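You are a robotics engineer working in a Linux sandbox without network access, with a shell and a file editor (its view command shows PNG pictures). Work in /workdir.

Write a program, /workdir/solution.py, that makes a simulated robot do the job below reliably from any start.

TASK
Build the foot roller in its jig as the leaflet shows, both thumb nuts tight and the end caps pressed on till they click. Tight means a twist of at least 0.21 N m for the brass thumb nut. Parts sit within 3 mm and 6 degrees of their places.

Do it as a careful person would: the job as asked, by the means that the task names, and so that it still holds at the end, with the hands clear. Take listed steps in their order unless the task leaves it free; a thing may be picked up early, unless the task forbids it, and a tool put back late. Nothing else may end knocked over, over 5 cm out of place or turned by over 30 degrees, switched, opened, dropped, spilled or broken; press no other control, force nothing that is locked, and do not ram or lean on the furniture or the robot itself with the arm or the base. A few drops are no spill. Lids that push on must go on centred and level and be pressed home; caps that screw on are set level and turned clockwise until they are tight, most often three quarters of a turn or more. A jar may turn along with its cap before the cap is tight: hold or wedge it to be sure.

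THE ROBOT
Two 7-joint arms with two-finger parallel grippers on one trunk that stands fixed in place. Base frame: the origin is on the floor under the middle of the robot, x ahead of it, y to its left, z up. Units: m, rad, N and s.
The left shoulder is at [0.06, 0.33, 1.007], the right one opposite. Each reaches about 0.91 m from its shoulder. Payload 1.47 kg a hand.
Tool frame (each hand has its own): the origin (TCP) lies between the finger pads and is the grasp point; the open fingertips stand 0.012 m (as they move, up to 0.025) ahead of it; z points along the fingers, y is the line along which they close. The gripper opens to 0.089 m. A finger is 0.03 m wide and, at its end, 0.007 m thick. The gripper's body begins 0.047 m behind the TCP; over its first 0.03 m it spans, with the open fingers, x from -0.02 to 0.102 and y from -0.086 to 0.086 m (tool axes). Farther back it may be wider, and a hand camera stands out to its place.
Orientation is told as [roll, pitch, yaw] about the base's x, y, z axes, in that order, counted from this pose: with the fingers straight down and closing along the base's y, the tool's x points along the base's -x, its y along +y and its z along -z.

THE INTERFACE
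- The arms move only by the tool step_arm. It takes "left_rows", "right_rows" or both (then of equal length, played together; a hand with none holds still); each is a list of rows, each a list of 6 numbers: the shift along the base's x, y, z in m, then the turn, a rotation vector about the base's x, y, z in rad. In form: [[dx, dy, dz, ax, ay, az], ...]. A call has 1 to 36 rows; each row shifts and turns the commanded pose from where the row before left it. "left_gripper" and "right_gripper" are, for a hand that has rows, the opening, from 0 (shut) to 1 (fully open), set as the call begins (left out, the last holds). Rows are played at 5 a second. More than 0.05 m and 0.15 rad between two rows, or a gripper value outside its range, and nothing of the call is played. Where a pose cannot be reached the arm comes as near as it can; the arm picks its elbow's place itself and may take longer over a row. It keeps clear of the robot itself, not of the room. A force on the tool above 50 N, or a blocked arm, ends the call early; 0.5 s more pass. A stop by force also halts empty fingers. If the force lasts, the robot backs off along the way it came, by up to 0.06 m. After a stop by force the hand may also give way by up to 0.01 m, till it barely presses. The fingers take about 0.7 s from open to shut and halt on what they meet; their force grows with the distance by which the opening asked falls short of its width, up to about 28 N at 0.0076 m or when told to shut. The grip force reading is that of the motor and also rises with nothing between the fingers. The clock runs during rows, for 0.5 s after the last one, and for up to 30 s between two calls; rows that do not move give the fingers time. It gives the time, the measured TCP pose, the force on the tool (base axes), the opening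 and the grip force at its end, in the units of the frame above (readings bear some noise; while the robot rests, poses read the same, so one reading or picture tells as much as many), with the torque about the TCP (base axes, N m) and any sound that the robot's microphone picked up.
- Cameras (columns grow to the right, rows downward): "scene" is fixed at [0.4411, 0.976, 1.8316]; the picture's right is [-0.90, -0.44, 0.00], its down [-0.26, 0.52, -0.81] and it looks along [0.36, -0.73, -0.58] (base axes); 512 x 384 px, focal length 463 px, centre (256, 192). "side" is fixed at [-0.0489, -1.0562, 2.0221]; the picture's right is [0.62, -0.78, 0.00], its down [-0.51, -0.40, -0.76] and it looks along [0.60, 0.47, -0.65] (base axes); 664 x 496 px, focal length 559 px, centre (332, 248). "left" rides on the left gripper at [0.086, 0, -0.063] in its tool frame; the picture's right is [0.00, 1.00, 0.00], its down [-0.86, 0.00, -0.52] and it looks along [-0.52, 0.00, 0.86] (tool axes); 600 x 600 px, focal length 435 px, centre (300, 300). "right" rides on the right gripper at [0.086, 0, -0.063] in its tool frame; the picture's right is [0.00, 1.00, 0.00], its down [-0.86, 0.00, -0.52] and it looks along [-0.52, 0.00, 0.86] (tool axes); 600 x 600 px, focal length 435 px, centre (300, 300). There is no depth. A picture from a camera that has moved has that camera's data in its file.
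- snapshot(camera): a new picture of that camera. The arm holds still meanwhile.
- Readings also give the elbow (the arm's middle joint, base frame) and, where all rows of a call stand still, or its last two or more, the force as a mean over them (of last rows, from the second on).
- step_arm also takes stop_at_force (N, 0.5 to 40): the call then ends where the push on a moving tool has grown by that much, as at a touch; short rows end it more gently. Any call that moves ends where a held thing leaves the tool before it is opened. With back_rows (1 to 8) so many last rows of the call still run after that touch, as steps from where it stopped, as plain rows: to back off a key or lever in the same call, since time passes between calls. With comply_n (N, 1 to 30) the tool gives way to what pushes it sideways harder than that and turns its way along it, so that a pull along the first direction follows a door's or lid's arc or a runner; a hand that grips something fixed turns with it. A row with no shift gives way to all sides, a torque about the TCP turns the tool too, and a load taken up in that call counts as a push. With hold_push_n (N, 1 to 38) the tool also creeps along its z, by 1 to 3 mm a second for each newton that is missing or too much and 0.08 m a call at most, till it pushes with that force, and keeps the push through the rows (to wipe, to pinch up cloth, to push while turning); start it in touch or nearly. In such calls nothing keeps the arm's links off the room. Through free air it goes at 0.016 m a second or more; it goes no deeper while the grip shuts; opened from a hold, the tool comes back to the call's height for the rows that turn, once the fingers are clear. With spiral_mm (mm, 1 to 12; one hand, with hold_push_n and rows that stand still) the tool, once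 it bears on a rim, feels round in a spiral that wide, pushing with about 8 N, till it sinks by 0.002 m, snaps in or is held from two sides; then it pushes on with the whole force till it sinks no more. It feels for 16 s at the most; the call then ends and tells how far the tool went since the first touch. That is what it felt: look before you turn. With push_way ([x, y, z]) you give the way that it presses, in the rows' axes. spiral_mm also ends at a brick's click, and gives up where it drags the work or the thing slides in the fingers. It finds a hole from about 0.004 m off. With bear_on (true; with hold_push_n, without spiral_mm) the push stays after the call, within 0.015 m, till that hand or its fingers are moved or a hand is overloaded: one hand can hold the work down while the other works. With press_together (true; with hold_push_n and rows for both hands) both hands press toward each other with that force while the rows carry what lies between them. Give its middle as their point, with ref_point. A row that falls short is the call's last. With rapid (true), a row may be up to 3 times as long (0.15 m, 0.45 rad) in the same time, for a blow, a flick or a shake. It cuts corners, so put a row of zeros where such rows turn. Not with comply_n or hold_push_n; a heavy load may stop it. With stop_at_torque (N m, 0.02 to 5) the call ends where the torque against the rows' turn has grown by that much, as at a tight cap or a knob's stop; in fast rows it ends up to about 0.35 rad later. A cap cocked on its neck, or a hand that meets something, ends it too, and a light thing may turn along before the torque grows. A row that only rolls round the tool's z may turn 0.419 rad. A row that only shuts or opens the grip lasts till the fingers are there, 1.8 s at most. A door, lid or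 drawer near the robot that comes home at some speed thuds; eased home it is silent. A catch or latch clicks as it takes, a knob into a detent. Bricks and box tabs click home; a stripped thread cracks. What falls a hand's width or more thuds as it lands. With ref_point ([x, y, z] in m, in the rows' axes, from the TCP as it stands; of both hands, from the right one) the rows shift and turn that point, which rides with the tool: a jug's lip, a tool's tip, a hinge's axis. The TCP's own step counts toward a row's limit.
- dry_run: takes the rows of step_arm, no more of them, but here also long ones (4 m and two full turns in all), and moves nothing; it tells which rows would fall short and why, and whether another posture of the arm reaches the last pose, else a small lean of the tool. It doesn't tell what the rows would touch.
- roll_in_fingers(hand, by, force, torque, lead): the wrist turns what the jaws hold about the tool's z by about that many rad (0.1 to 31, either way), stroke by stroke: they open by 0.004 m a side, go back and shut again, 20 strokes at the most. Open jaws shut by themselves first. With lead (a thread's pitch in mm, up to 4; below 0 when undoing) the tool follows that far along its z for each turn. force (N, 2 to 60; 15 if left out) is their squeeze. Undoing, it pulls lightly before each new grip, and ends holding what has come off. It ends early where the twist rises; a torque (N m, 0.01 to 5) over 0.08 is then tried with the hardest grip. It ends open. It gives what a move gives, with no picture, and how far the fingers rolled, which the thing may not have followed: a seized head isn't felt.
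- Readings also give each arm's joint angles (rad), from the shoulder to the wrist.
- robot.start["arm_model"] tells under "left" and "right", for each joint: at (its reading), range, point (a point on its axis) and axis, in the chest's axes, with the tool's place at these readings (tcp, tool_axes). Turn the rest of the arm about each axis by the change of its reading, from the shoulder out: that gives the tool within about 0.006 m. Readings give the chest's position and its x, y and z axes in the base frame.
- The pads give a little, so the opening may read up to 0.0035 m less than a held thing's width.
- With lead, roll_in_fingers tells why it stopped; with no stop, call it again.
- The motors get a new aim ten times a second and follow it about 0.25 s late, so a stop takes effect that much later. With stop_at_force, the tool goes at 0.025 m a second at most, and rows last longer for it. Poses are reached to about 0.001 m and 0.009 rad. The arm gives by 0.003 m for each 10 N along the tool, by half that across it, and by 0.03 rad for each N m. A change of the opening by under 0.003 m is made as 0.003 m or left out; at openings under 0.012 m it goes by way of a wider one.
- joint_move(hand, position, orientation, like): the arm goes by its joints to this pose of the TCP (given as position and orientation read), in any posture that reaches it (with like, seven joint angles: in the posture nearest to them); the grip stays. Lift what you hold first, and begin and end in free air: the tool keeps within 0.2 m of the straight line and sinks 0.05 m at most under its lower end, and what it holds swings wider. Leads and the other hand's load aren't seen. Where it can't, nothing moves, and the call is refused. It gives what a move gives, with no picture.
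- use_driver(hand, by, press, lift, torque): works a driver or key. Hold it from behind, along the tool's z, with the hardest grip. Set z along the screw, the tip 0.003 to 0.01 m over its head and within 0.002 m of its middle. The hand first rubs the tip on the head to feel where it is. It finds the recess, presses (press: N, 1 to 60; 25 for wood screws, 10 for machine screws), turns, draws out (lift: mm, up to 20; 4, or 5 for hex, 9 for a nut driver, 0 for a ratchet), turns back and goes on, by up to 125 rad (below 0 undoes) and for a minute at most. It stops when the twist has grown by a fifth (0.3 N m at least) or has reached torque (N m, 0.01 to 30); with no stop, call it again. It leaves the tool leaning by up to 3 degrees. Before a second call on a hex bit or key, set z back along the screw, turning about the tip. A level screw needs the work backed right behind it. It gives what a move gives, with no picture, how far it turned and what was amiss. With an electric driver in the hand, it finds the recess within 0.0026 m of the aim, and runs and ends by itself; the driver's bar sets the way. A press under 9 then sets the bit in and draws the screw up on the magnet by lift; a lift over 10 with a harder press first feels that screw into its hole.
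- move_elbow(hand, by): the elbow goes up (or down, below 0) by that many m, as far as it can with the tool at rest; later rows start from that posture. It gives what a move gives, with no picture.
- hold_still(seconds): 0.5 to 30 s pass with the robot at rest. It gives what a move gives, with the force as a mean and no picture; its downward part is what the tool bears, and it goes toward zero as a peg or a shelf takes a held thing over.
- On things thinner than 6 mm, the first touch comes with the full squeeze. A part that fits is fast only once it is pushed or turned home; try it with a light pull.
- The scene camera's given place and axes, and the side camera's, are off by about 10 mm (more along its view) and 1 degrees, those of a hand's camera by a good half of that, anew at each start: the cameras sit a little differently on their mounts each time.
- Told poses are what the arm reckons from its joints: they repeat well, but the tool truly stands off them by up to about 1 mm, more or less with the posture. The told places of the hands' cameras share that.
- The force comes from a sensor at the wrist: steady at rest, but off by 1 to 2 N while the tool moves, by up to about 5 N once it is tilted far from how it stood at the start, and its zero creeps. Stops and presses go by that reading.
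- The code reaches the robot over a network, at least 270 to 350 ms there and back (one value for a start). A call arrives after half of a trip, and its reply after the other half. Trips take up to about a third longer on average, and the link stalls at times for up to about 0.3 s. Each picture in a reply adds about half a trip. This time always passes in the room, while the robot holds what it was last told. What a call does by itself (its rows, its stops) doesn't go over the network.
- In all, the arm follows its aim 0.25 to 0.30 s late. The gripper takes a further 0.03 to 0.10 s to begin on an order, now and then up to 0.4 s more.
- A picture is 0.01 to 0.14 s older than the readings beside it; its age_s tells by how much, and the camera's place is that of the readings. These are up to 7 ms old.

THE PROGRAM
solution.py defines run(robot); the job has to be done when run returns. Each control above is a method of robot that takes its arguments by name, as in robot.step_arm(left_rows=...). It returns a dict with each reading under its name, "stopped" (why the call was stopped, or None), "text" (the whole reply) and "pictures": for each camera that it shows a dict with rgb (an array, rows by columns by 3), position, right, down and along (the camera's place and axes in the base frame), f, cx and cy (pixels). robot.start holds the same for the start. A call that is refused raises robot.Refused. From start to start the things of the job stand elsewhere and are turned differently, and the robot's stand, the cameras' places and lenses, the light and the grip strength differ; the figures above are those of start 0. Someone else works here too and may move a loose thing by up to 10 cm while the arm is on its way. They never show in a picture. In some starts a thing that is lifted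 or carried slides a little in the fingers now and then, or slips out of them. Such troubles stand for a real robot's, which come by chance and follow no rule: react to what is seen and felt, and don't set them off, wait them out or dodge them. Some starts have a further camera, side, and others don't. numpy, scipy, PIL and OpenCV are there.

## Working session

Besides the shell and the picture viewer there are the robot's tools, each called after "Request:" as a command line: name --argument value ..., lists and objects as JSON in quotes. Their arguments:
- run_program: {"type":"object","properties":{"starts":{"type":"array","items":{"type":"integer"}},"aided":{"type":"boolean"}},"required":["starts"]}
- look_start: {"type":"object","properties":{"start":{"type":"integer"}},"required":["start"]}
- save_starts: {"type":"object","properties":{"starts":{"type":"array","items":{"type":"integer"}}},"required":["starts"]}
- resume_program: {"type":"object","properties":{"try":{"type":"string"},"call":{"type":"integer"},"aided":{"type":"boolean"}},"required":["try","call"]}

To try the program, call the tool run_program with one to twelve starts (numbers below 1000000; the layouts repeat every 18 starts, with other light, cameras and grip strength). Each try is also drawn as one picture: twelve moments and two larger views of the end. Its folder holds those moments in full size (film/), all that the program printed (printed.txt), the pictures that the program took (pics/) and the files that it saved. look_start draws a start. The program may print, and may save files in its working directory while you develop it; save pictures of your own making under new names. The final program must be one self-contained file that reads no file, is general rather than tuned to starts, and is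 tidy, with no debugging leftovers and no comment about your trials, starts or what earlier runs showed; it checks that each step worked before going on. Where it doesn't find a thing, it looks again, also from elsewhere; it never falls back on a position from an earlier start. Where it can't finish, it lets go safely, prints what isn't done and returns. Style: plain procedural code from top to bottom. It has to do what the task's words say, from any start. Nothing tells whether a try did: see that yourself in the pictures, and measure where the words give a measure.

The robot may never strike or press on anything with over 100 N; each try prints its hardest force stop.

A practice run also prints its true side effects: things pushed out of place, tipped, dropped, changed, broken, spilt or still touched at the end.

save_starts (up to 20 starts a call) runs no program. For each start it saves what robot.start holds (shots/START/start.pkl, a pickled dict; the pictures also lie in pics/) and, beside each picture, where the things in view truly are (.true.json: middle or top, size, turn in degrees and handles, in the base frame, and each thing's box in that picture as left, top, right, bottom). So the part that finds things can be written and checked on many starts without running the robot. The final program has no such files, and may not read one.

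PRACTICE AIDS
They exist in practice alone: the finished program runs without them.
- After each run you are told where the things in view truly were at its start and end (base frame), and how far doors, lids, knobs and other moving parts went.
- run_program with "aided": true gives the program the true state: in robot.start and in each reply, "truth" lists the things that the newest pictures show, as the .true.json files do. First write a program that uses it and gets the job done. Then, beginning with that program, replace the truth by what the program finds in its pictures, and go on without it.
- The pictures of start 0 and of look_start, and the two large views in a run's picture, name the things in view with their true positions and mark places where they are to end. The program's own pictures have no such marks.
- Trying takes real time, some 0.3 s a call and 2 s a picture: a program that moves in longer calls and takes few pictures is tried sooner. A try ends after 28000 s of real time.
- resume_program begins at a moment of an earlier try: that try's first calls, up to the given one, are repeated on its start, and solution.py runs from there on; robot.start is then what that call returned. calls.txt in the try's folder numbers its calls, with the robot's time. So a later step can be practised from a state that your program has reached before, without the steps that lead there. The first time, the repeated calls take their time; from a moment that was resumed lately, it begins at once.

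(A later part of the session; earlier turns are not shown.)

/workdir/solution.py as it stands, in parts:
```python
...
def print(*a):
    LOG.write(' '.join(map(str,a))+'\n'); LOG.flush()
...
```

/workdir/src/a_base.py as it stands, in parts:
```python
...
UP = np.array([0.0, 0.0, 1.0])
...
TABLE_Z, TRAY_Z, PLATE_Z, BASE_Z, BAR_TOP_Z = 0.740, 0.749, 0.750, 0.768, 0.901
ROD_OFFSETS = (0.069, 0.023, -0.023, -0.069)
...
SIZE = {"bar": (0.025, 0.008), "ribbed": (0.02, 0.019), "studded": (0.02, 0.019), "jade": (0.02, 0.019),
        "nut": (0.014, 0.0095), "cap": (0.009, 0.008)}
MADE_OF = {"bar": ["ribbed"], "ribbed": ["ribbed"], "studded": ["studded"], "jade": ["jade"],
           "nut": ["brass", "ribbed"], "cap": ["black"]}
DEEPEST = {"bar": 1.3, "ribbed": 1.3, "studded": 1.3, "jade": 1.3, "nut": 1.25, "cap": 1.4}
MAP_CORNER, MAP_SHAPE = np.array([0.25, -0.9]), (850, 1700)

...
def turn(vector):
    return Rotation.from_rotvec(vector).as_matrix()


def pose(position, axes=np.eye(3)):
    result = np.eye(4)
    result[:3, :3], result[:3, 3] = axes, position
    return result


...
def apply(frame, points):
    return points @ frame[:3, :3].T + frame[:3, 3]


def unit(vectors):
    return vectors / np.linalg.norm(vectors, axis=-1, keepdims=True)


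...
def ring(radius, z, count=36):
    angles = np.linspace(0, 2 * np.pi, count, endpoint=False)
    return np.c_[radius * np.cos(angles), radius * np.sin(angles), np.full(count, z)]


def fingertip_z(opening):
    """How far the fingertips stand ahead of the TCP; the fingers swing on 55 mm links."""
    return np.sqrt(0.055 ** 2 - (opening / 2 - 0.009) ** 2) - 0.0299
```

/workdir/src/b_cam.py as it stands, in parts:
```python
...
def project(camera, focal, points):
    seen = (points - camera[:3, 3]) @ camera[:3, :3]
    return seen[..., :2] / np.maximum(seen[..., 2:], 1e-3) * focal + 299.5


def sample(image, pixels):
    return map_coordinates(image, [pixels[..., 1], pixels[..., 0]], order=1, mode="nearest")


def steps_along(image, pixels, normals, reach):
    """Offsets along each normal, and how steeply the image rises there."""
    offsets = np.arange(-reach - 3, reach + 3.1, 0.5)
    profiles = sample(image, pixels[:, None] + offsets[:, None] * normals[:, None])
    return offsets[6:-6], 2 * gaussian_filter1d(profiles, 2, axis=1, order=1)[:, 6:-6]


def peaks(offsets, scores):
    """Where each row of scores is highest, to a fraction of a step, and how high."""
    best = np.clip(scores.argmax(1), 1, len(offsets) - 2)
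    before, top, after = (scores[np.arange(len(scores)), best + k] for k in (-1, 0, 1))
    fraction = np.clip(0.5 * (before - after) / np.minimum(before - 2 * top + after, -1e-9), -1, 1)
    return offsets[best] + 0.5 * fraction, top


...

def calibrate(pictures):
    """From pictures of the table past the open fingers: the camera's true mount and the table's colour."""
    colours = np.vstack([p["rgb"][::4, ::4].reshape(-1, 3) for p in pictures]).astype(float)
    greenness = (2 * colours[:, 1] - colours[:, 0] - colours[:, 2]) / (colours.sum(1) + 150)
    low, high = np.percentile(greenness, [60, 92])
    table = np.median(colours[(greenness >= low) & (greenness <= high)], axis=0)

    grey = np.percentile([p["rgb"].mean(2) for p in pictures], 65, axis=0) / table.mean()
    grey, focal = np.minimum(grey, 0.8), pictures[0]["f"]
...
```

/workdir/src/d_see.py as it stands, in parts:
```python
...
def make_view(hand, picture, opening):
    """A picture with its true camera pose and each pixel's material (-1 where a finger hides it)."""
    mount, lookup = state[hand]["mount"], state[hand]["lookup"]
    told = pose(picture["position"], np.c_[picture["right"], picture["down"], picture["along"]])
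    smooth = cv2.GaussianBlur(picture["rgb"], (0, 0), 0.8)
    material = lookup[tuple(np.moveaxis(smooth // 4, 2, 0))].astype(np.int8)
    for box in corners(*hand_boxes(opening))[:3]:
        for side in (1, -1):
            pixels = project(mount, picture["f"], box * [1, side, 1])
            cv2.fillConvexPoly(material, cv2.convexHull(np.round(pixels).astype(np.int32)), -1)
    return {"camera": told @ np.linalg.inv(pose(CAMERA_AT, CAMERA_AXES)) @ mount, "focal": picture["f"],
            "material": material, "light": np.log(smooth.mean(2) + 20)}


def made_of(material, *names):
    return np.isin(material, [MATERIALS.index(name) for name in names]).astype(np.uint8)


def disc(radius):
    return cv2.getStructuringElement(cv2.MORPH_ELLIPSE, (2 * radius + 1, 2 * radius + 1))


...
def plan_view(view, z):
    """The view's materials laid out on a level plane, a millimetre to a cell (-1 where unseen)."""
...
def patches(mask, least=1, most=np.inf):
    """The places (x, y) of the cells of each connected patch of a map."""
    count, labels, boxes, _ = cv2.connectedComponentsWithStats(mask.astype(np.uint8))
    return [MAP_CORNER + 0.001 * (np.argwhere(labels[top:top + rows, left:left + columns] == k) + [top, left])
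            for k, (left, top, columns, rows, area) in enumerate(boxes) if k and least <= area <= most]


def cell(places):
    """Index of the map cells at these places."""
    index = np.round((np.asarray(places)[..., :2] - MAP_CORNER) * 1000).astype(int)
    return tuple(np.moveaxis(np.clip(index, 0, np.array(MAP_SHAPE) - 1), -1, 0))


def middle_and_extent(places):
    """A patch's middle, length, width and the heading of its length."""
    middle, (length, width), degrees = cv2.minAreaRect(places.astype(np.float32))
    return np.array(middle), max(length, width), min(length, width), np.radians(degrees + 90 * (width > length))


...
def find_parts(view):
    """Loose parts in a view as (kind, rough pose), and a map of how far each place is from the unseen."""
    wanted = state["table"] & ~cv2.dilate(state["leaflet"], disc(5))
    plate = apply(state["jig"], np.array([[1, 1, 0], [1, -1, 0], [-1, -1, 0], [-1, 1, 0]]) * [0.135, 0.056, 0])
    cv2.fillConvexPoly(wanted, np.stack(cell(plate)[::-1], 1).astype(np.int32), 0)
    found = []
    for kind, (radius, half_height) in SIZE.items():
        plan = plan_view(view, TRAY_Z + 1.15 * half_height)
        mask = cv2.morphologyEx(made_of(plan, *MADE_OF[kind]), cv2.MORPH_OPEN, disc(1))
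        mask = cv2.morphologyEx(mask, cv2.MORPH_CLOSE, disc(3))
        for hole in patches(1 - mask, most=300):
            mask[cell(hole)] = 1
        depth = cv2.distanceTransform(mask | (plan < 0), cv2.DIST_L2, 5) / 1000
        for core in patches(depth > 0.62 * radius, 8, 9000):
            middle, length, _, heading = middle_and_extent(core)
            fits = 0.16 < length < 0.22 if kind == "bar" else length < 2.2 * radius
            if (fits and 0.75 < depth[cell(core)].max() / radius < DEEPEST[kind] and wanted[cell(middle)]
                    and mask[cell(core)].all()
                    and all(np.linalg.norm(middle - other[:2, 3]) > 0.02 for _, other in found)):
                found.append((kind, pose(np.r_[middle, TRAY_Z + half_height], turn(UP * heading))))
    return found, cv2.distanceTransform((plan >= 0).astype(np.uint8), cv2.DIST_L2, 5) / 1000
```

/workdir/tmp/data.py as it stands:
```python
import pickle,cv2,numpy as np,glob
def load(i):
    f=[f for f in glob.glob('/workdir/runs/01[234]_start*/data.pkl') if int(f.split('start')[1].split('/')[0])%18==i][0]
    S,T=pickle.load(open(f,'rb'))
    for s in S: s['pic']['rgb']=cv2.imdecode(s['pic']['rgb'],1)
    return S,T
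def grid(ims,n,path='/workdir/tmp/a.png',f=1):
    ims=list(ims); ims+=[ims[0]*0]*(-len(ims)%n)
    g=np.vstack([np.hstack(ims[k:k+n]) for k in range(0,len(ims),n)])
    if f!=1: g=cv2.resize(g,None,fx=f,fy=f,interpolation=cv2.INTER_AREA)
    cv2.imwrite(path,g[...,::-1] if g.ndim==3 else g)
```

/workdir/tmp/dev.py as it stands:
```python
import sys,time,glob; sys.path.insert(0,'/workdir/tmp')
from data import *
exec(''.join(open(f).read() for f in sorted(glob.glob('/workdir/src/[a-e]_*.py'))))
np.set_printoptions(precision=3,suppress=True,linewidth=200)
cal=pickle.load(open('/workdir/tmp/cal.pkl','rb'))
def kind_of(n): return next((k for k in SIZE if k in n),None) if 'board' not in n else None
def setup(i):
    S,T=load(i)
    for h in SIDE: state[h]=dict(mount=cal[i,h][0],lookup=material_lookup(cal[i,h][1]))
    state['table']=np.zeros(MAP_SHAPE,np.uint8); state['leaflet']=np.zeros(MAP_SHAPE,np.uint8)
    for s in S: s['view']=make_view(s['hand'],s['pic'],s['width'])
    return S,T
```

View /workdir/tmp/a.png

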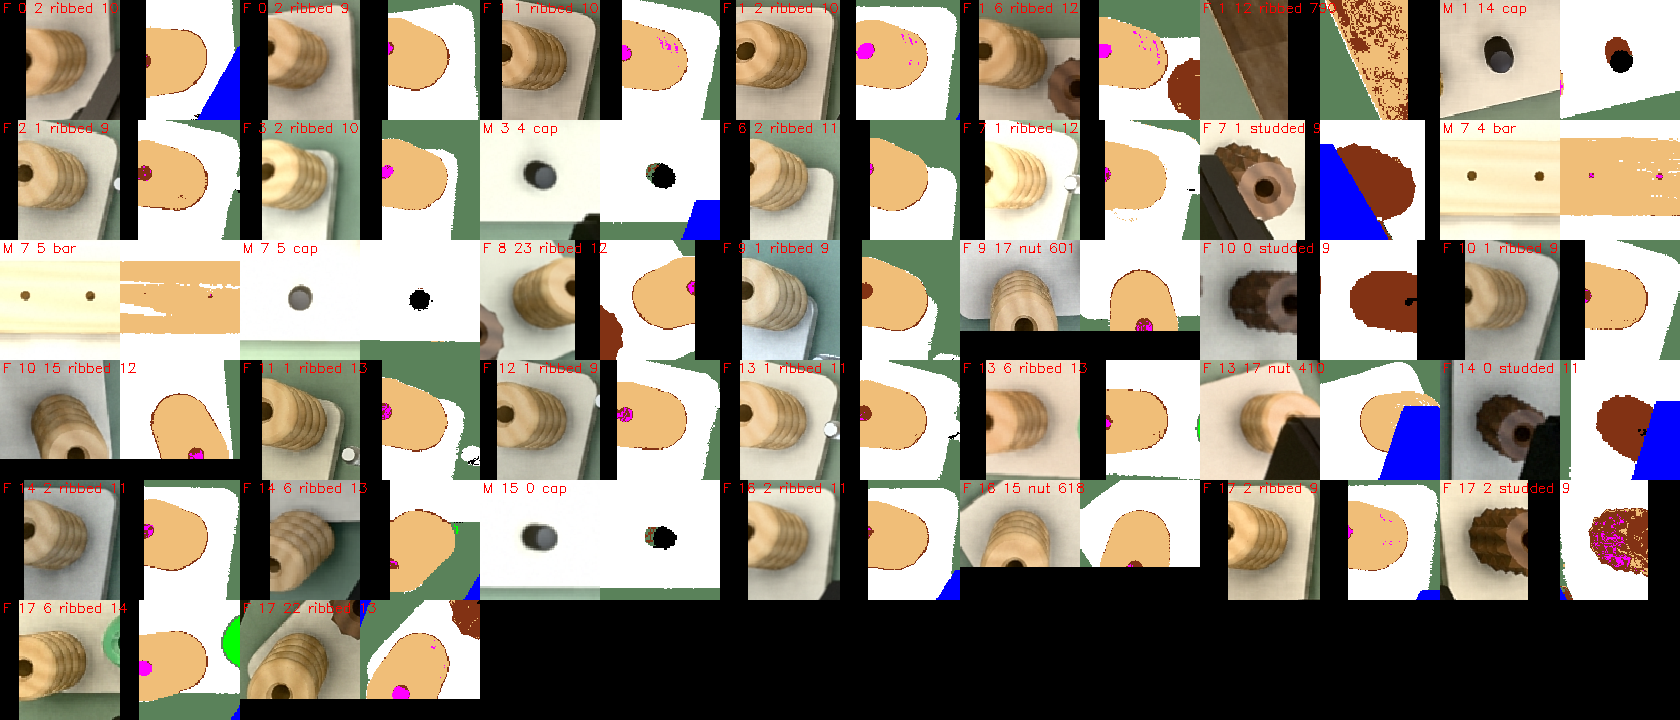

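```bash
cd /workdir && python - <<'EOF'
s=open('/workdir/src/d_see.py').read()
s=s[:s.index('    found = []\n    for kind, (radius')]+'''    found = []
    for kind, (radius, half_height) in SIZE.items():
        plan = plan_view(view, TRAY_Z + 1.15 * half_height)
        margin = cv2.distanceTransform((plan >= 0).astype(np.uint8), cv2.DIST_L2, 5) / 1000
        mask = cv2.morphologyEx(made_of(plan, *MADE_OF[kind]), cv2.MORPH_OPEN, disc(1))
        mask = cv2.morphologyEx(mask, cv2.MORPH_CLOSE, disc(8 if kind == "bar" else 3))
        for hole in patches(1 - mask, most=300):
            mask[cell(hole)] = 1
        depth = cv2.distanceTransform(mask, cv2.DIST_L2, 5) / 1000
        ground = made_of(plan, "table", "white")
        for core in patches(depth > 0.6 * radius, 4, 9000):
            middle, length, _, heading = middle_and_extent(core)
            least, most = HALF_WIDTH_SEEN[kind]
            if ((0.16 < length < 0.22 if kind == "bar" else length < 2.2 * radius)
                    and least < depth[cell(core)].max() < most and wanted[cell(middle)]
                    and margin[cell(core)].min() > 0.6 * radius + 0.004
                    and ground[cell(middle + ring(1.5 * radius, 0)[:, :2])].mean() > 0.3
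                    and all(np.linalg.norm(middle - other[:2, 3]) > 0.02 for _, other in found)):
                found.append((kind, pose(np.r_[middle, TRAY_Z + half_height], turn(UP * heading))))
    return found, margin
'''
open('/workdir/src/d_see.py','w').write(s)
s=open('/workdir/src/a_base.py').read()
s=s.replace('"cap": ["black"]}','"cap": ["black", "studded"]}')
s=s.replace('''DEEPEST = {"bar": 1.3, "ribbed": 1.3, "studded": 1.3, "jade": 1.3, "nut": 1.25, "cap": 1.4}''','''HALF_WIDTH_SEEN = {"bar": (0.02, 0.033), "ribbed": (0.0165, 0.026), "studded": (0.015, 0.026), "jade": (0.015, 0.026),
                   "nut": (0.011, 0.0165), "cap": (0.006, 0.0125)}''')
open('/workdir/src/a_base.py','w').write(s)
EOF
cat > src/e_fit.py <<'EOF'


# ---------------------------------------------------------------- measuring a part

def outer_points(kind):
    """Points whose hull is the part's outline; z is a round part's axis, +x the bar's squarer end."""
    if kind != "bar":
        return np.vstack([ring(radius, z) for radius, z in PROFILE[kind]])
    return np.vstack([ring(radius, z) + [end * (0.1075 - radius), side * (0.025 - radius), 0]
                      for end, radius in BAR_CORNERS for side in (1, -1) for z in (-0.006, 0.006)])


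def outline_points(kind, frame, view):
    """Evenly spread points of the part (its own frame) on its outline in the view, with outward normals."""
    points = outer_points(kind)
    pixels = project(view["camera"], view["focal"], apply(frame, points))
    order = cv2.convexHull(pixels.astype(np.float32), returnPoints=False).ravel()
    points, steps = points[np.r_[order, order[0]]], np.diff(pixels[np.r_[order, order[0]]], axis=0)
    travelled = np.r_[0, np.cumsum(np.linalg.norm(steps, axis=1))]
    wanted = np.linspace(0, travelled[-1], 160 if kind == "bar" else 72, endpoint=False)
    spread = np.stack([np.interp(wanted, travelled, column) for column in points.T], 1)
    return spread, unit(steps[np.searchsorted(travelled, wanted, "right") - 1])[:, ::-1] * [1, -1]


def hole_points(kind, frame, view):
    """Points round the holes that face the camera, with outward normals."""
    facing = unit(view["camera"][:3, 3] - frame[:3, 3]) @ frame[:3, 2]
    if kind in ("nut", "cap") or abs(facing) < 0.6:
        return np.zeros((0, 3)), np.zeros((0, 2))
    rim = ring(0.0033, 0.008, 24) if kind == "bar" else ring(0.005, 0.016, 30)
    rings = np.array([rim * [1, 1, np.sign(facing)] + [x, 0, 0] for x in (ROD_OFFSETS if kind == "bar" else [0])])
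    pixels = project(view["camera"], view["focal"], apply(frame, rings))
    return rings.reshape(-1, 3), unit(pixels - pixels.mean(1, keepdims=True)).reshape(-1, 2)


def find_edges(kind, frame, view, outside, reach):
    """The part's visible outline and hole points, their normals, the edges nearest to them, and which were found."""
    results = []
    scale = view["focal"] / np.linalg.norm(view["camera"][:3, 3] - frame[:3, 3])
    for features, image, least in ((outline_points, outside, 0.12), (hole_points, view["light"], 0.025)):
        points, normals = features(kind, frame, view)
        pixels = project(view["camera"], view["focal"], apply(frame, points))
        offsets, rise = steps_along(image, pixels, normals, max(2, round(reach * scale)))
        offsets, strength = peaks(offsets, rise * (1 - 0.3 * (offsets / offsets[-1]) ** 2))
        edges = pixels + offsets[:, None] * normals
        in_sight = [map_coordinates(view["material"], (at + 3 * normals).T[::-1], order=0, cval=-1) >= 0
                    for at in (pixels, edges)]
        results.append([column[in_sight[0]] for column in (points, normals / scale, edges, (strength > least) & in_sight[1])])
    return [np.concatenate(columns) for columns in zip(*results)]


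def measure(kind, guess, views, spread, axes=np.eye(3), reach=0.009):
    """Fits a part's pose to views; spread says how far the guess may be off (3 shifts, 3 turns, in these axes).

    Returns the pose and the share of its visible outline that lies on edges.
    """
    outsides = [cv2.GaussianBlur(1.0 - made_of(view["material"], *MADE_OF[kind]), (0, 0), 1.5) for view in views]

    def moved(change):
        return pose(guess[:3, 3] + axes @ (change[:3] * spread[:3]), turn(axes @ (change[3:6] * spread[3:])) @ guess[:3, :3])

    def gaps(change):
        frame = moved(change)
        return np.concatenate([((project(view["camera"], view["focal"], apply(frame, points[found])) - edges[found])
                                * normals[found]).sum(1) for view, (points, normals, edges, found) in zip(views, seen)])

    change = np.zeros(6)
    for step_reach in (reach, reach, 0.004, 0.003, 0.0025):
        seen = [find_edges(kind, moved(change), view, outside, step_reach) for view, outside in zip(views, outsides)]
        change = least_squares(lambda trial: np.r_[gaps(trial) / (step_reach / 3), trial / 3], change,
                               loss="cauchy", max_nfev=8).x
    visible = sum(len(points) for points, _, _, _ in seen)
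    return moved(change), np.exp(-(gaps(change) / 0.0015) ** 2).sum() / max(visible, 30 * len(views))
EOF
python - <<'EOF'
s=open('/workdir/src/a_base.py').read()
s=s.replace('MAP_CORNER, MAP','''# Outlines: (radius, height) of the round parts; (end, corner radius) of the bar.
PROFILE = {"ribbed": [(0.018, -0.019), (0.0197, -0.0165), (0.0197, 0.0165), (0.018, 0.019)],
           "studded": [(0.0165, -0.019), (0.0185, -0.015), (0.0185, 0.015), (0.0165, 0.019)],
           "jade": [(0.02 - 20.8 * z ** 2, z) for z in np.linspace(-0.019, 0.019, 9)],
           "nut": [(0.008, -0.0095), (0.014, -0.0015), (0.014, 0.008), (0.0128, 0.0095)],
           "cap": [(0.009, -0.008), (0.009, 0.006), (0.0075, 0.008)]}
BAR_CORNERS = ((1, 0.012), (-1, 0.02))
MAP_CORNER, MAP''')
open('/workdir/src/a_base.py','w').write(s)
EOF
cat >> tmp/dev.py <<'EOF'
def draw(s,kind,P,txt='',N=200):
    v=s['view']; c=P[:3,3]; u=project(v['camera'],435,c); r=(SIZE[kind][0]*1.9 if kind!='bar' else .12)*435/np.linalg.norm(v['camera'][:3,3]-c)
    k=2*r/N; im=cv2.warpAffine(s['pic']['rgb'],np.array([[k,0,u[0]-r],[0,k,u[1]-r]]),(N,N),flags=cv2.WARP_INVERSE_MAP|cv2.INTER_CUBIC)
    for f in (outline_points,hole_points):
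        for q in (project(v['camera'],435,apply(P,f(kind,P,v)[0]))-u+r)/k: cv2.circle(im,(int(round(q[0])),int(round(q[1]))),0,(255,0,0),-1)
    cv2.putText(im,txt,(2,12),0,.45,(255,0,255),1); return im
def true_of(s):
    return min([t for t in s['truth'] if t['name']==s['tag'][1]] or [None],key=lambda t:t and np.linalg.norm(np.subtract(t['centre'],s['tag'][2])))
EOF
cat > tmp/t_fit.py <<'EOF'
from dev import *
from multiprocessing import Pool
rng=np.random.default_rng(0)
def one(i):
    S,T=setup(i); out=[]
    for k,s in enumerate(S):
        if s['tag'][0]!='high': continue
        t=true_of(s)
        if t is None or t['tilt']>2: continue
        kind=kind_of(t['name']); c=np.array(t['centre'])
        sv=[q for q in S if q['tag']=='survey' and q['hand']==s['hand']]
        ok=[q for q in sv if np.abs(project(q['view']['camera'],435,c)-[300,270]).max()<215] or sv
        q=max(ok,key=lambda q:np.linalg.norm(np.cross(unit(q['view']['camera'][:3,3]-c),unit(s['view']['camera'][:3,3]-c))))
        R=turn(UP*(np.radians(t['yaw'])+np.pi+.03))
        t0=time.time()
        P,sc=measure(kind,pose(c+rng.normal(0,.003,3),R),[s['view'],q['view']],np.array([.02,.02,.01,.3,.3,.3]))
        r=dict(i=i,kind=kind,e2=P[:3,3]-c,tilt=np.arccos(abs(P[2,2])),sc=sc,dt=time.time()-t0,im=[draw(s,kind,P,f'{i} {k} {sc:.2f}')])
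        if kind!='bar':
            l=S[k+1]; c=np.array(true_of(l)['centre'])
            P,sc=measure(kind,pose(c+np.r_[rng.normal(0,.002,2),0],R),[l['view']],np.array([.02,.02,1e-5,1e-4,1e-4,1e-4]),reach=.006)
            r.update(e1=P[:3,3]-c,sc1=sc); r['im'].append(draw(l,kind,P,f'{sc:.2f}'))
            P,sc=measure(kind,pose(c+np.r_[rng.normal(0,.002,2),0],R),[l['view']],np.array([.02,.02,.01,.3,.3,.3]),reach=.006)
            r.update(e3=P[:3,3]-c,tilt3=np.arccos(abs(P[2,2])))
        else: r['sc1']=measure(kind,P@pose([0,0,0],turn(UP*np.pi)),[s['view'],q['view']],np.array([.02,.02,.01,.3,.3,.3]))[1]
        out.append(r)
    return out
cv2.setNumThreads(1)
O=sum(Pool(2).map(one,range(18)),[]); ims=[]
for kind in SIZE:
    o=[r for r in O if r['kind']==kind]; g=lambda n:np.array([r[n] for r in o])
    print(kind,len(o),'dt %.2f'%g('dt').mean(),'sc',np.percentile(g('sc'),[0,10,50]),'sc1',np.percentile(g('sc1'),[0,10,50]),'tilt',np.percentile(g('tilt'),[50,90,100]))
    for n in('e2','e1','e3'):
        if n in o[0]: print('   ',n,'mean',g(n).mean(0)*1000,'sd',g(n).std(0)*1000,'max',abs(g(n)).max(0)*1000,np.percentile(g('tilt3'),[50,90,100]) if n=='e3' else '')
    if kind=='bar': print(g('sc')-g('sc1'))
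    o.sort(key=lambda r:r['sc']); ims+=(sum([r['im'] for r in o[:2]+o[-2:]],[])*2)[:8]
grid(ims,8)
EOF
cd tmp && time OMP_NUM_THREADS=1 python t_det.py; cp a.png b.png; time OMP_NUM_THREADS=1 python t_fit.py
```

```text
13
bar 18 dt 0.04 sc [0.871 0.887 0.917] sc1 [0.807 0.819 0.841] tilt [0.024 0.034 0.036]
    e2 mean [1.831 0.271 2.3  ] sd [1.387 0.72  1.301] max [3.736 1.956 4.308] 
[0.075 0.069 0.069 0.073 0.07  0.078 0.08  0.063 0.082 0.078 0.058 0.075 0.071 0.08  0.064 0.083 0.075 0.073]
ribbed 18 dt 0.04 sc [0.852 0.896 0.955] sc1 [0.926 0.935 0.957] tilt [0.025 0.04  0.052]
    e2 mean [ 0.145 -1.184  1.448] sd [0.751 0.662 1.939] max [1.324 2.323 6.6  ] 
    e1 mean [-0.891 -0.676  0.001] sd [0.545 0.552 0.001] max [1.654 1.54  0.003] 
    e3 mean [-1.079 -0.762  0.586] sd [0.97  0.928 0.657] max [3.806 2.278 1.774] [0.009 0.117 0.228]
studded 36 dt 0.04 sc [0.71  0.744 0.793] sc1 [0.606 0.634 0.701] tilt [0.02  0.04  0.046]
    e2 mean [ 0.811 -0.372  0.559] sd [1.503 0.923 2.905] max [3.878 2.418 7.393] 
    e1 mean [-0.646 -0.292  0.001] sd [0.818 0.693 0.001] max [2.089 1.709 0.002] 
    e3 mean [-0.76   0.074  3.1  ] sd [1.736 1.36  2.951] max [ 4.805  2.85  12.421] [0.063 0.251 0.396]
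jade 18 dt 0.04 sc [0.856 0.863 0.904] sc1 [0.469 0.583 0.722] tilt [0.034 0.064 0.183]
    e2 mean [-0.177 -1.283  0.587] sd [0.998 0.718 6.526] max [ 3.418  2.986 22.121] 
    e1 mean [-1.051 -0.37  -0.004] sd [0.753 0.651 0.001] max [2.011 1.832 0.005] 
    e3 mean [-2.273 -0.464 -7.158] sd [0.955 0.879 2.964] max [ 3.841  1.918 14.068] [0.037 0.179 0.236]
nut 18 dt 0.04 sc [0.741 0.895 0.954] sc1 [0.945 0.955 0.981] tilt [0.064 0.124 0.152]
    e2 mean [ 1.578  0.066 -0.238] sd [1.431 0.578 3.388] max [3.739 0.983 9.447] 
    e1 mean [ 0.25  -0.265 -0.001] sd [0.361 0.378 0.001] max [0.748 1.006 0.003] 
    e3 mean [ 0.063 -0.32  -0.524] sd [0.549 0.556 0.942] max [1.29  1.22  2.142] [0.083 0.103 0.128]
cap 18 dt 0.04 sc [0.585 0.679 0.786] sc1 [0.466 0.632 0.72 ] tilt [0.112 0.285 0.371]
    e2 mean [ 0.767 -0.302 -6.972] sd [ 1.376  1.115 10.955] max [ 2.849  2.498 38.081] 
    e1 mean [ 0.902 -0.244 -0.002] sd [0.586 0.605 0.   ] max [1.982 1.47  0.002] 
    e3 mean [ -1.143  -0.101 -13.168] sd [1.121 0.794 4.326] max [ 3.194  1.537 26.175] [0.063 0.108 0.283]
real	0m34.994s
user	1m6.971s
sys	0m1.396s

real	0m12.895s
user	0m24.442s
sys	0m0.513s
```

View /workdir/tmp/a.png

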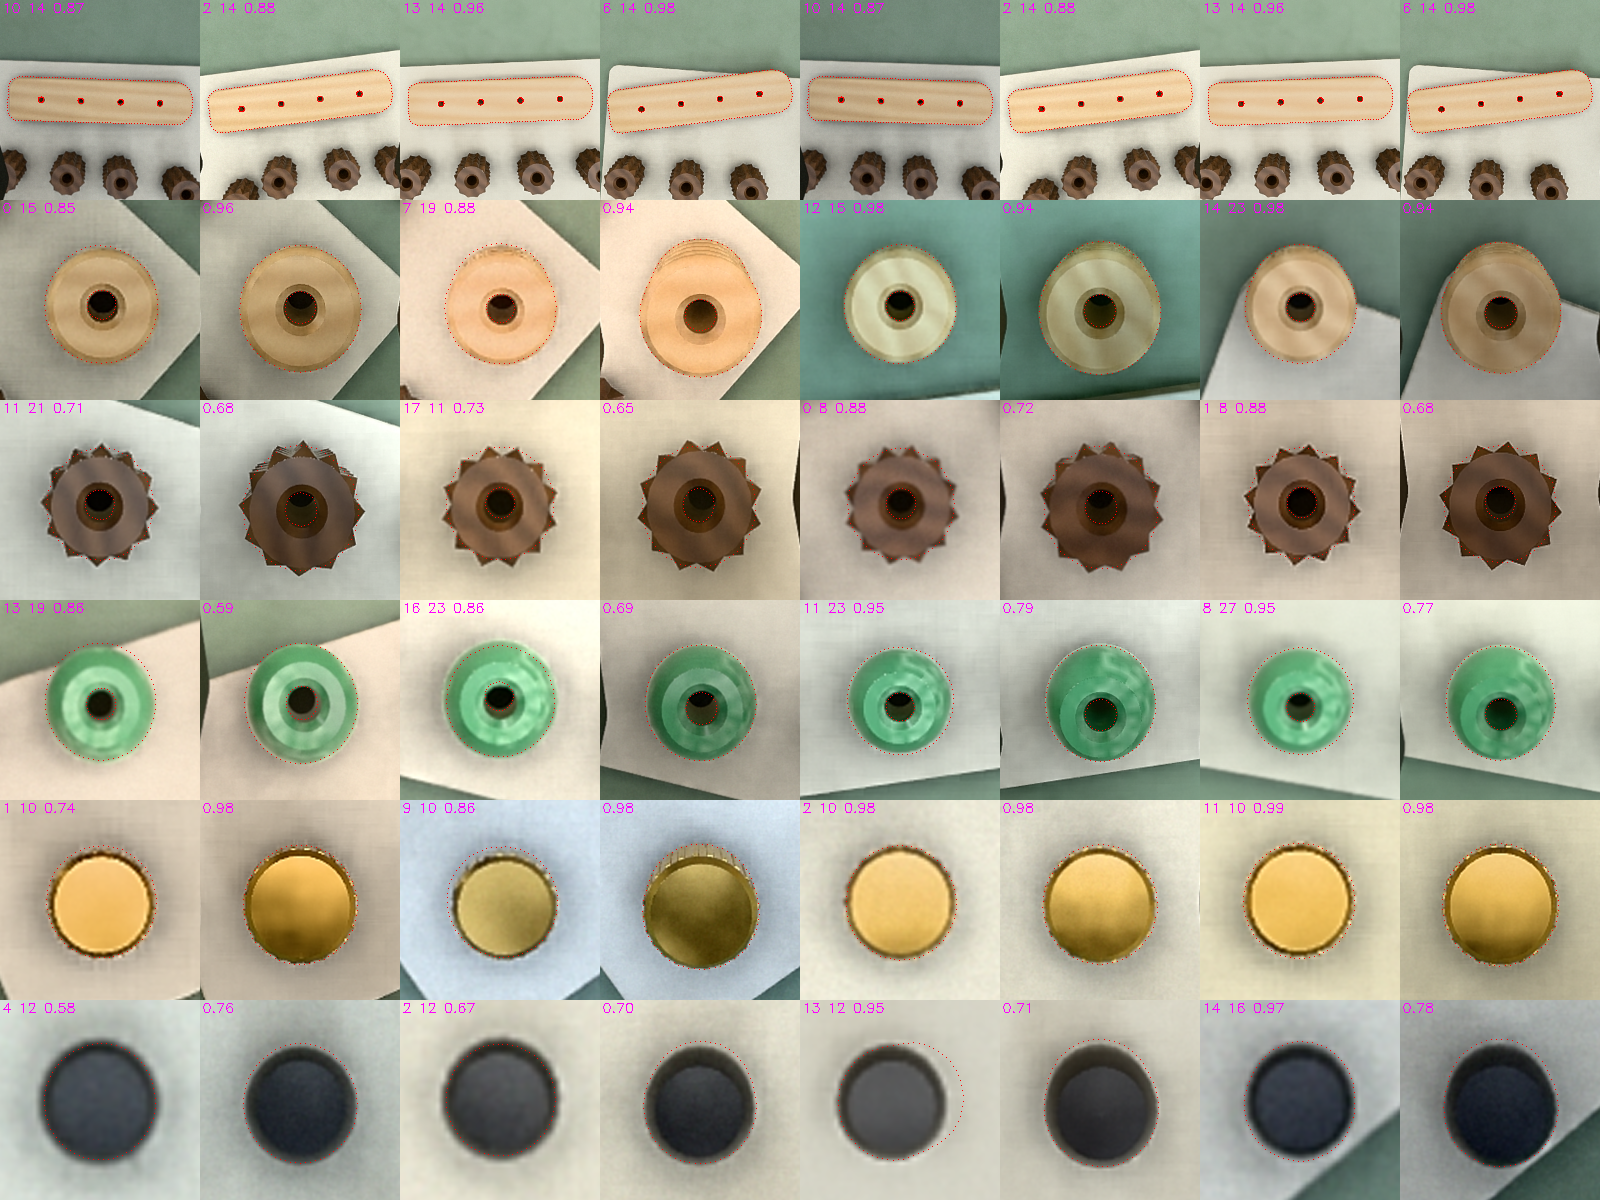

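View /workdir/tmp/b.png

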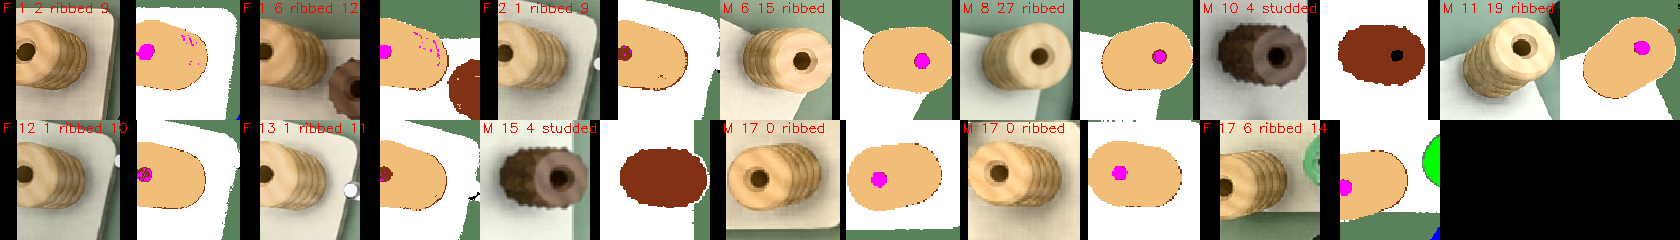

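```bash
cd /workdir && python - <<'EOF'
s=open('/workdir/src/e_fit.py').read()
s=s[:s.index('def find_edges')]+'''def find_edges(kind, frame, view, outside, reach):
    """The part's visible outline and hole points, their normals, the edges near them, and which were found."""
    results = []
    scale = view["focal"] / np.linalg.norm(view["camera"][:3, 3] - frame[:3, 3])
    for features, image, least in ((outline_points, outside, 0.05), (hole_points, view["light"], 0.02)):
        points, normals = features(kind, frame, view)
        pixels = project(view["camera"], view["focal"], apply(frame, points))
        offsets, rise = steps_along(image, pixels, normals, max(3, round(reach * scale)))
        contrast = sample(view["contrast"], pixels[:, None] + offsets[:, None] * normals[:, None])
        offsets, _ = peaks(offsets, rise * contrast * (1 - 0.5 * (offsets / offsets[-1]) ** 2))
        edges = pixels + offsets[:, None] * normals
        found = (rise.max(1) > least) & in_sight(view, edges + 3 * normals)
        visible = in_sight(view, pixels + 3 * normals)
        results.append([column[visible] for column in (points, normals / scale, edges, found)])
    return [np.concatenate(columns) for columns in zip(*results)]


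def measure(kind, guess, views, spread, axes=np.eye(3), reach=0.009):
    """Fits a part's pose to views; spread says how far the guess may be off (3 shifts, 3 turns, in these axes).

    Returns the pose and the share of its visible outline that lies on edges.
    """
    outsides = [cv2.GaussianBlur(1.0 - made_of(view["material"], *MADE_OF[kind]), (0, 0), 2.5) for view in views]

    def moved(change):
        shift, rotation = (change * spread).reshape(2, 3) @ axes.T
        return pose(guess[:3, 3] + shift, turn(rotation) @ guess[:3, :3])

    def gaps(change):
        frame = moved(change)
        return np.concatenate([((project(view["camera"], view["focal"], apply(frame, points)) - edges) * normals).sum(1)[found]
                               for view, (points, normals, edges, found) in zip(views, seen)])

    change = np.zeros(6)
    for within in (reach, reach, reach / 2, 0.003, 0.003, 0.0025):
        seen = [find_edges(kind, moved(change), view, outside, within) for view, outside in zip(views, outsides)]
        change = robust_step(gaps, change, within / 3)
    visible = sum(len(points) for points, _, _, _ in seen)
    return moved(change), np.exp(-(gaps(change) / 0.0015) ** 2).sum() / max(visible, 30 * len(views))
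'''
s=s.replace('def outline_points(','''def in_sight(view, pixels):
    return map_coordinates(view["material"], pixels.T[::-1], order=0, cval=-1) >= 0


def outline_points(''')
open('/workdir/src/e_fit.py','w').write(s)
s=open('/workdir/src/a_base.py').read()
s=s.replace('''def fingertip_z''','''def robust_step(gaps, values, tolerance):
    """Improves values (each expected within about 1 of zero) so that the gaps close; outliers count little."""
    now = gaps(values) / tolerance
    slopes = np.stack([(gaps(values + 0.01 * axis) / tolerance - now) / 0.01 for axis in np.eye(len(values))], 1)
    step = np.zeros(len(values))
    for _ in range(6):
        weighted = slopes.T / (1 + (now + slopes @ step) ** 2)
        step = -np.linalg.solve(weighted @ slopes + 0.1 * np.eye(len(values)), weighted @ now + 0.1 * values)
    return values + step


def fingertip_z''')
open('/workdir/src/a_base.py','w').write(s)
s=open('/workdir/src/d_see.py').read()
s=s.replace('''    return {"camera": told''','''    contrast = np.sqrt(sum((slope ** 2).sum(2) for slope in np.gradient(smooth.astype(np.float32), axis=(0, 1))))
    return {"camera": told''').replace('''"material": material, "light"''','''"material": material, "contrast": contrast, "light"''')
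open('/workdir/src/d_see.py','w').write(s)
EOF
cd tmp; time OMP_NUM_THREADS=1 python t_fit.py
```

```text
bar 18 dt 0.03 sc [0.8   0.808 0.867] sc1 [0.749 0.753 0.804] tilt [0.028 0.053 0.068]
    e2 mean [1.902 0.255 2.274] sd [1.372 0.662 1.007] max [3.801 1.758 4.003] 
[0.062 0.051 0.056 0.072 0.055 0.063 0.064 0.081 0.059 0.061 0.047 0.051 0.052 0.078 0.06  0.065 0.057 0.053]
ribbed 18 dt 0.02 sc [0.85  0.904 0.948] sc1 [0.937 0.938 0.949] tilt [0.018 0.034 0.047]
    e2 mean [ 0.134 -1.081  1.32 ] sd [0.745 0.636 1.711] max [1.236 2.314 5.921] 
    e1 mean [-0.913 -0.651  0.002] sd [0.552 0.551 0.001] max [1.671 1.548 0.003] 
    e3 mean [-0.72  -0.866  0.683] sd [0.589 0.713 0.467] max [1.389 2.959 1.44 ] [0.01  0.039 0.141]
studded 36 dt 0.02 sc [0.703 0.721 0.769] sc1 [0.61  0.652 0.704] tilt [0.018 0.037 0.046]
    e2 mean [ 0.805 -0.471  1.239] sd [1.454 0.985 2.21 ] max [3.647 2.577 6.3  ] 
    e1 mean [-0.647 -0.295  0.001] sd [0.816 0.699 0.001] max [2.034 1.713 0.003] 
    e3 mean [-0.896 -0.028  1.542] sd [1.744 1.499 3.138] max [4.781 3.291 6.923] [0.087 0.376 0.426]
jade 18 dt 0.02 sc [0.6   0.753 0.853] sc1 [0.633 0.727 0.846] tilt [0.022 0.062 1.212]
    e2 mean [-0.607 -0.951 -4.283] sd [0.902 1.082 4.949] max [ 2.526  2.391 13.29 ] 
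    e1 mean [-1.2   -0.474 -0.004] sd [0.467 0.549 0.002] max [1.979 1.424 0.005] 
    e3 mean [-1.862 -0.477 -4.092] sd [0.671 0.689 2.014] max [2.963 1.498 7.487] [0.025 0.162 0.229]
nut 18 dt 0.02 sc [0.74  0.856 0.924] sc1 [0.805 0.827 0.896] tilt [0.071 0.656 0.783]
    e2 mean [ 1.071 -0.055 -0.997] sd [1.582 0.933 2.781] max [3.145 2.262 7.493] 
    e1 mean [ 0.24  -0.211 -0.003] sd [0.36  0.359 0.   ] max [0.672 0.916 0.004] 
    e3 mean [-0.931 -0.25  -4.656] sd [1.162 1.025 1.759] max [4.236 2.635 9.981] [0.106 0.278 0.428]
cap 18 dt 0.02 sc [0.648 0.755 0.838] sc1 [0.84  0.86  0.895] tilt [0.121 0.349 0.473]
    e2 mean [ 0.752 -0.429 -6.095] sd [1.349 1.246 4.508] max [ 2.63   3.048 17.339] 
    e1 mean [ 0.552 -0.143 -0.002] sd [0.52  0.404 0.   ] max [1.613 1.202 0.002] 
    e3 mean [-0.3   -0.174 -6.229] sd [0.659 0.452 1.018] max [1.241 0.948 7.605] [0.041 0.107 0.165]
real	0m14.169s
user	0m25.775s
sys	0m1.761s
```

```bash
cd /workdir/tmp && cat > t_bias.py <<'EOF'
from dev import *
from multiprocessing import Pool
E=np.array([np.r_[CAMERA_AXES.T@(M[:3,3]-CAMERA_AT)*1000,np.degrees(Rotation.from_matrix(CAMERA_AXES.T@M[:3,:3]).as_rotvec())] for M,_ in cal.values()])
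print('mount mean',E.mean(0),'sd',E.std(0))
def one(i):
    S,T=setup(i); out=[]
    for k,s in enumerate(S):
        if s['tag']=='leaflet': continue
        v=s['view']; C=v['camera']
        for t in s['truth']:
            kind=kind_of(t['name'])
            if kind not in('ribbed','studded','nut','cap') or t['tilt']>1: continue
            c=np.array(t['centre']); sup=TRAY_Z if t['foot_top_z'][0]>.745 else TABLE_Z
            c[2]=sup+SIZE[kind][1]
            u=project(C,435,c); d=np.linalg.norm(C[:3,3]-c); r=SIZE[kind][0]*435/d
            if not in_sight(v,u+ring(r*1.5,0)[:,:2]).all(): continue
            P,sc=measure(kind,pose(c),[v],np.array([.02,.02,1e-5,1e-4,1e-4,1e-4]),reach=.005)
            if sc>.6: out.append((i,s['hand'],kind,C,c,P[:3,3],k))
    return out
cv2.setNumThreads(1)
O=sum(Pool(2).map(one,range(18)),[]); pickle.dump(O,open('bias.pkl','wb'))
EOF
OMP_NUM_THREADS=1 python t_bias.py; cat > t_b2.py <<'EOF'
from dev import *
O=pickle.load(open('bias.pkl','rb')); print(len(O))
Cs=np.array([o[3] for o in O]); c=np.array([o[4] for o in O]); m=np.array([o[5] for o in O]); left=np.array([o[1]=='left' for o in O])
def res(x,sel=slice(None)):
    C=Cs[sel]; D=pose(x[:3]/1000,turn(np.radians(x[3:6])))
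    q=np.einsum('nji,nj->ni',C[:,:3,:3],m[sel]-C[:,:3,3]); C2=C@D
    ray=np.einsum('nij,nj->ni',C2[:,:3,:3],q); p=C2[:,:3,3]+ray*((c[sel,2]-C2[:,2,3])/ray[:,2])[:,None]
    off=np.where(left[sel,None],x[6:8],x[8:10])
    return ((p-c[sel])[:,:2]*1000-off).ravel()
print(res(np.zeros(10)).std())
s=least_squares(res,np.zeros(10),loss='soft_l1'); print(s.x,s.fun.std())
X=[]
for i in range(18):
    for h in SIDE:
        sel=np.array([o[0]==i and o[1]==h for o in O])
        r=least_squares(lambda x:np.r_[res(np.r_[x[:6],x[6:],x[6:]],sel),x[6:]/1,x[:2]/1],np.zeros(8),loss='soft_l1'); X.append(np.r_[r.x,r.fun.std()])
X=np.array(X); print(X.mean(0),X.std(0),sep='\n')
print([np.corrcoef(X[:,k],np.array([np.r_[CAMERA_AXES.T@(cal[i,h][0][:3,3]-CAMERA_AT)*1000,np.degrees(Rotation.from_matrix(CAMERA_AXES.T@cal[i,h][0][:3,:3]).as_rotvec())] for i in range(18) for h in SIDE])[:,k])[0,1].round(2) for k in range(6)])
EOF
python t_b2.py
```

```text
mount mean [-0.849  0.336  1.233  0.259  0.013 -0.02 ] sd [2.93  3.08  6.651 0.376 0.339 0.344]
1319
1.4188003632682773
[-1.017 -1.636  1.217 -0.356  0.071 -0.033 -0.327 -0.462  1.341  0.81 ] 0.9730295274642908
[-0.459 -0.689  0.975 -0.271  0.01  -0.014 -0.035 -0.021  0.363]
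[0.569 0.749 0.546 0.254 0.184 0.102 0.489 0.342 0.092]
[np.float64(0.2), np.float64(0.18), np.float64(-0.28), np.float64(-0.44), np.float64(-0.55), np.float64(0.01)]
```

```bash
cd /workdir/tmp && cat > t_cal2.py <<'EOF'
from dev import *
from multiprocessing import Pool
O=pickle.load(open('bias.pkl','rb'))
src=open('../src/b_cam.py').read()
SV={}
for i in range(18):
    S,T=load(i)
    for h in SIDE: SV[i,h]=[s['pic'] for s in S if s['hand']==h and s['tag'] in('first','survey')]
def ev(ch):
    g=dict(globals()); s=src
    for a,b in ch: assert a in s; s=s.replace(a,b)
    exec(s,g); R=[];E=[];Q=[]
    for (i,h),sv in SV.items():
        M,tb,q=g['calibrate'](sv); E.append(np.r_[CAMERA_AXES.T@(M[:3,3]-CAMERA_AT)*1000,np.degrees(Rotation.from_matrix(CAMERA_AXES.T@M[:3,:3]).as_rotvec())]); Q.append(q)
        D=np.linalg.inv(cal[i,h][0])@M
        for o in O:
            if o[:2]==(i,h):
                C=o[3]; qq=C[:3,:3].T@(o[5]-C[:3,3]); C2=C@D; ray=C2[:3,:3]@qq; p=C2[:3,3]+ray*(o[4][2]-C2[2,3])/ray[2]
                R.append(np.r_[(p-o[4])[:2]*1000,h=='left'])
    R=np.array(R); L=R[:,2]>0
    return ch,np.mean(E,0),np.mean(Q).round(3),R[L,:2].mean(0),R[~L,:2].mean(0),R[L,:2].std(0),R[~L,:2].std(0)
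P=('/ 0.03,','/ 0.003,')
for r in Pool(2).map(ev,[[],[P],[('/ 0.03,','/ 0.0015,')],[P,('-0.0147','-0.0149')],[P,('0.0157','0.0155')],[P,('0.0073','0.0075')],[P,('-0.0015','-0.0013')],[P,('0.0139','0.0141')]]): print(*r)
EOF
OMP_NUM_THREADS=1 python t_cal2.py
```

```text
[] [-0.849  0.336  1.233  0.259  0.013 -0.02 ] 0.791 [-0.143 -1.095] [1.454 0.315] [0.957 0.812] [1.402 0.962]
[('/ 0.03,', '/ 0.003,')] [-0.844  0.145  1.312  0.145  0.01  -0.017] 0.78 [-0.595 -0.863] [1.053 0.208] [0.988 0.948] [1.27  0.959]
[('/ 0.03,', '/ 0.0015,')] [-0.835 -0.001  1.371  0.058  0.005 -0.014] 0.777 [-1.035 -0.622] [0.808 0.084] [1.264 1.296] [1.359 1.083]
[('/ 0.03,', '/ 0.003,'), ('-0.0147', '-0.0149')] [-0.855  0.19   1.302  0.122  0.014 -0.019] 0.784 [-0.775 -0.851] [0.897 0.207] [0.953 0.954] [1.267 0.953]
[('/ 0.03,', '/ 0.003,'), ('0.0157', '0.0155')] [-0.795  0.127  1.47   0.093 -0.009 -0.01 ] 0.765 [-0.742 -0.793] [0.664 0.288] [0.875 0.923] [1.205 0.982]
[('/ 0.03,', '/ 0.003,'), ('0.0073', '0.0075')] [-0.817  0.014  1.351  0.072 -0.001 -0.014] 0.783 [-0.761 -0.83 ] [0.648 0.275] [0.853 0.934] [1.148 0.962]
[('/ 0.03,', '/ 0.003,'), ('-0.0015', '-0.0013')] [-0.805  0.128  1.443  0.179 -0.005 -0.01 ] 0.737 [-0.423 -0.832] [1.3   0.237] [0.993 0.917] [1.301 0.998]
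[('/ 0.03,', '/ 0.003,'), ('0.0139', '0.0141')] [-0.815 -0.047  1.369  0.038 -0.002 -0.014] 0.784 [-0.842 -0.822] [0.459 0.279] [0.856 0.931] [1.184 0.965]
```

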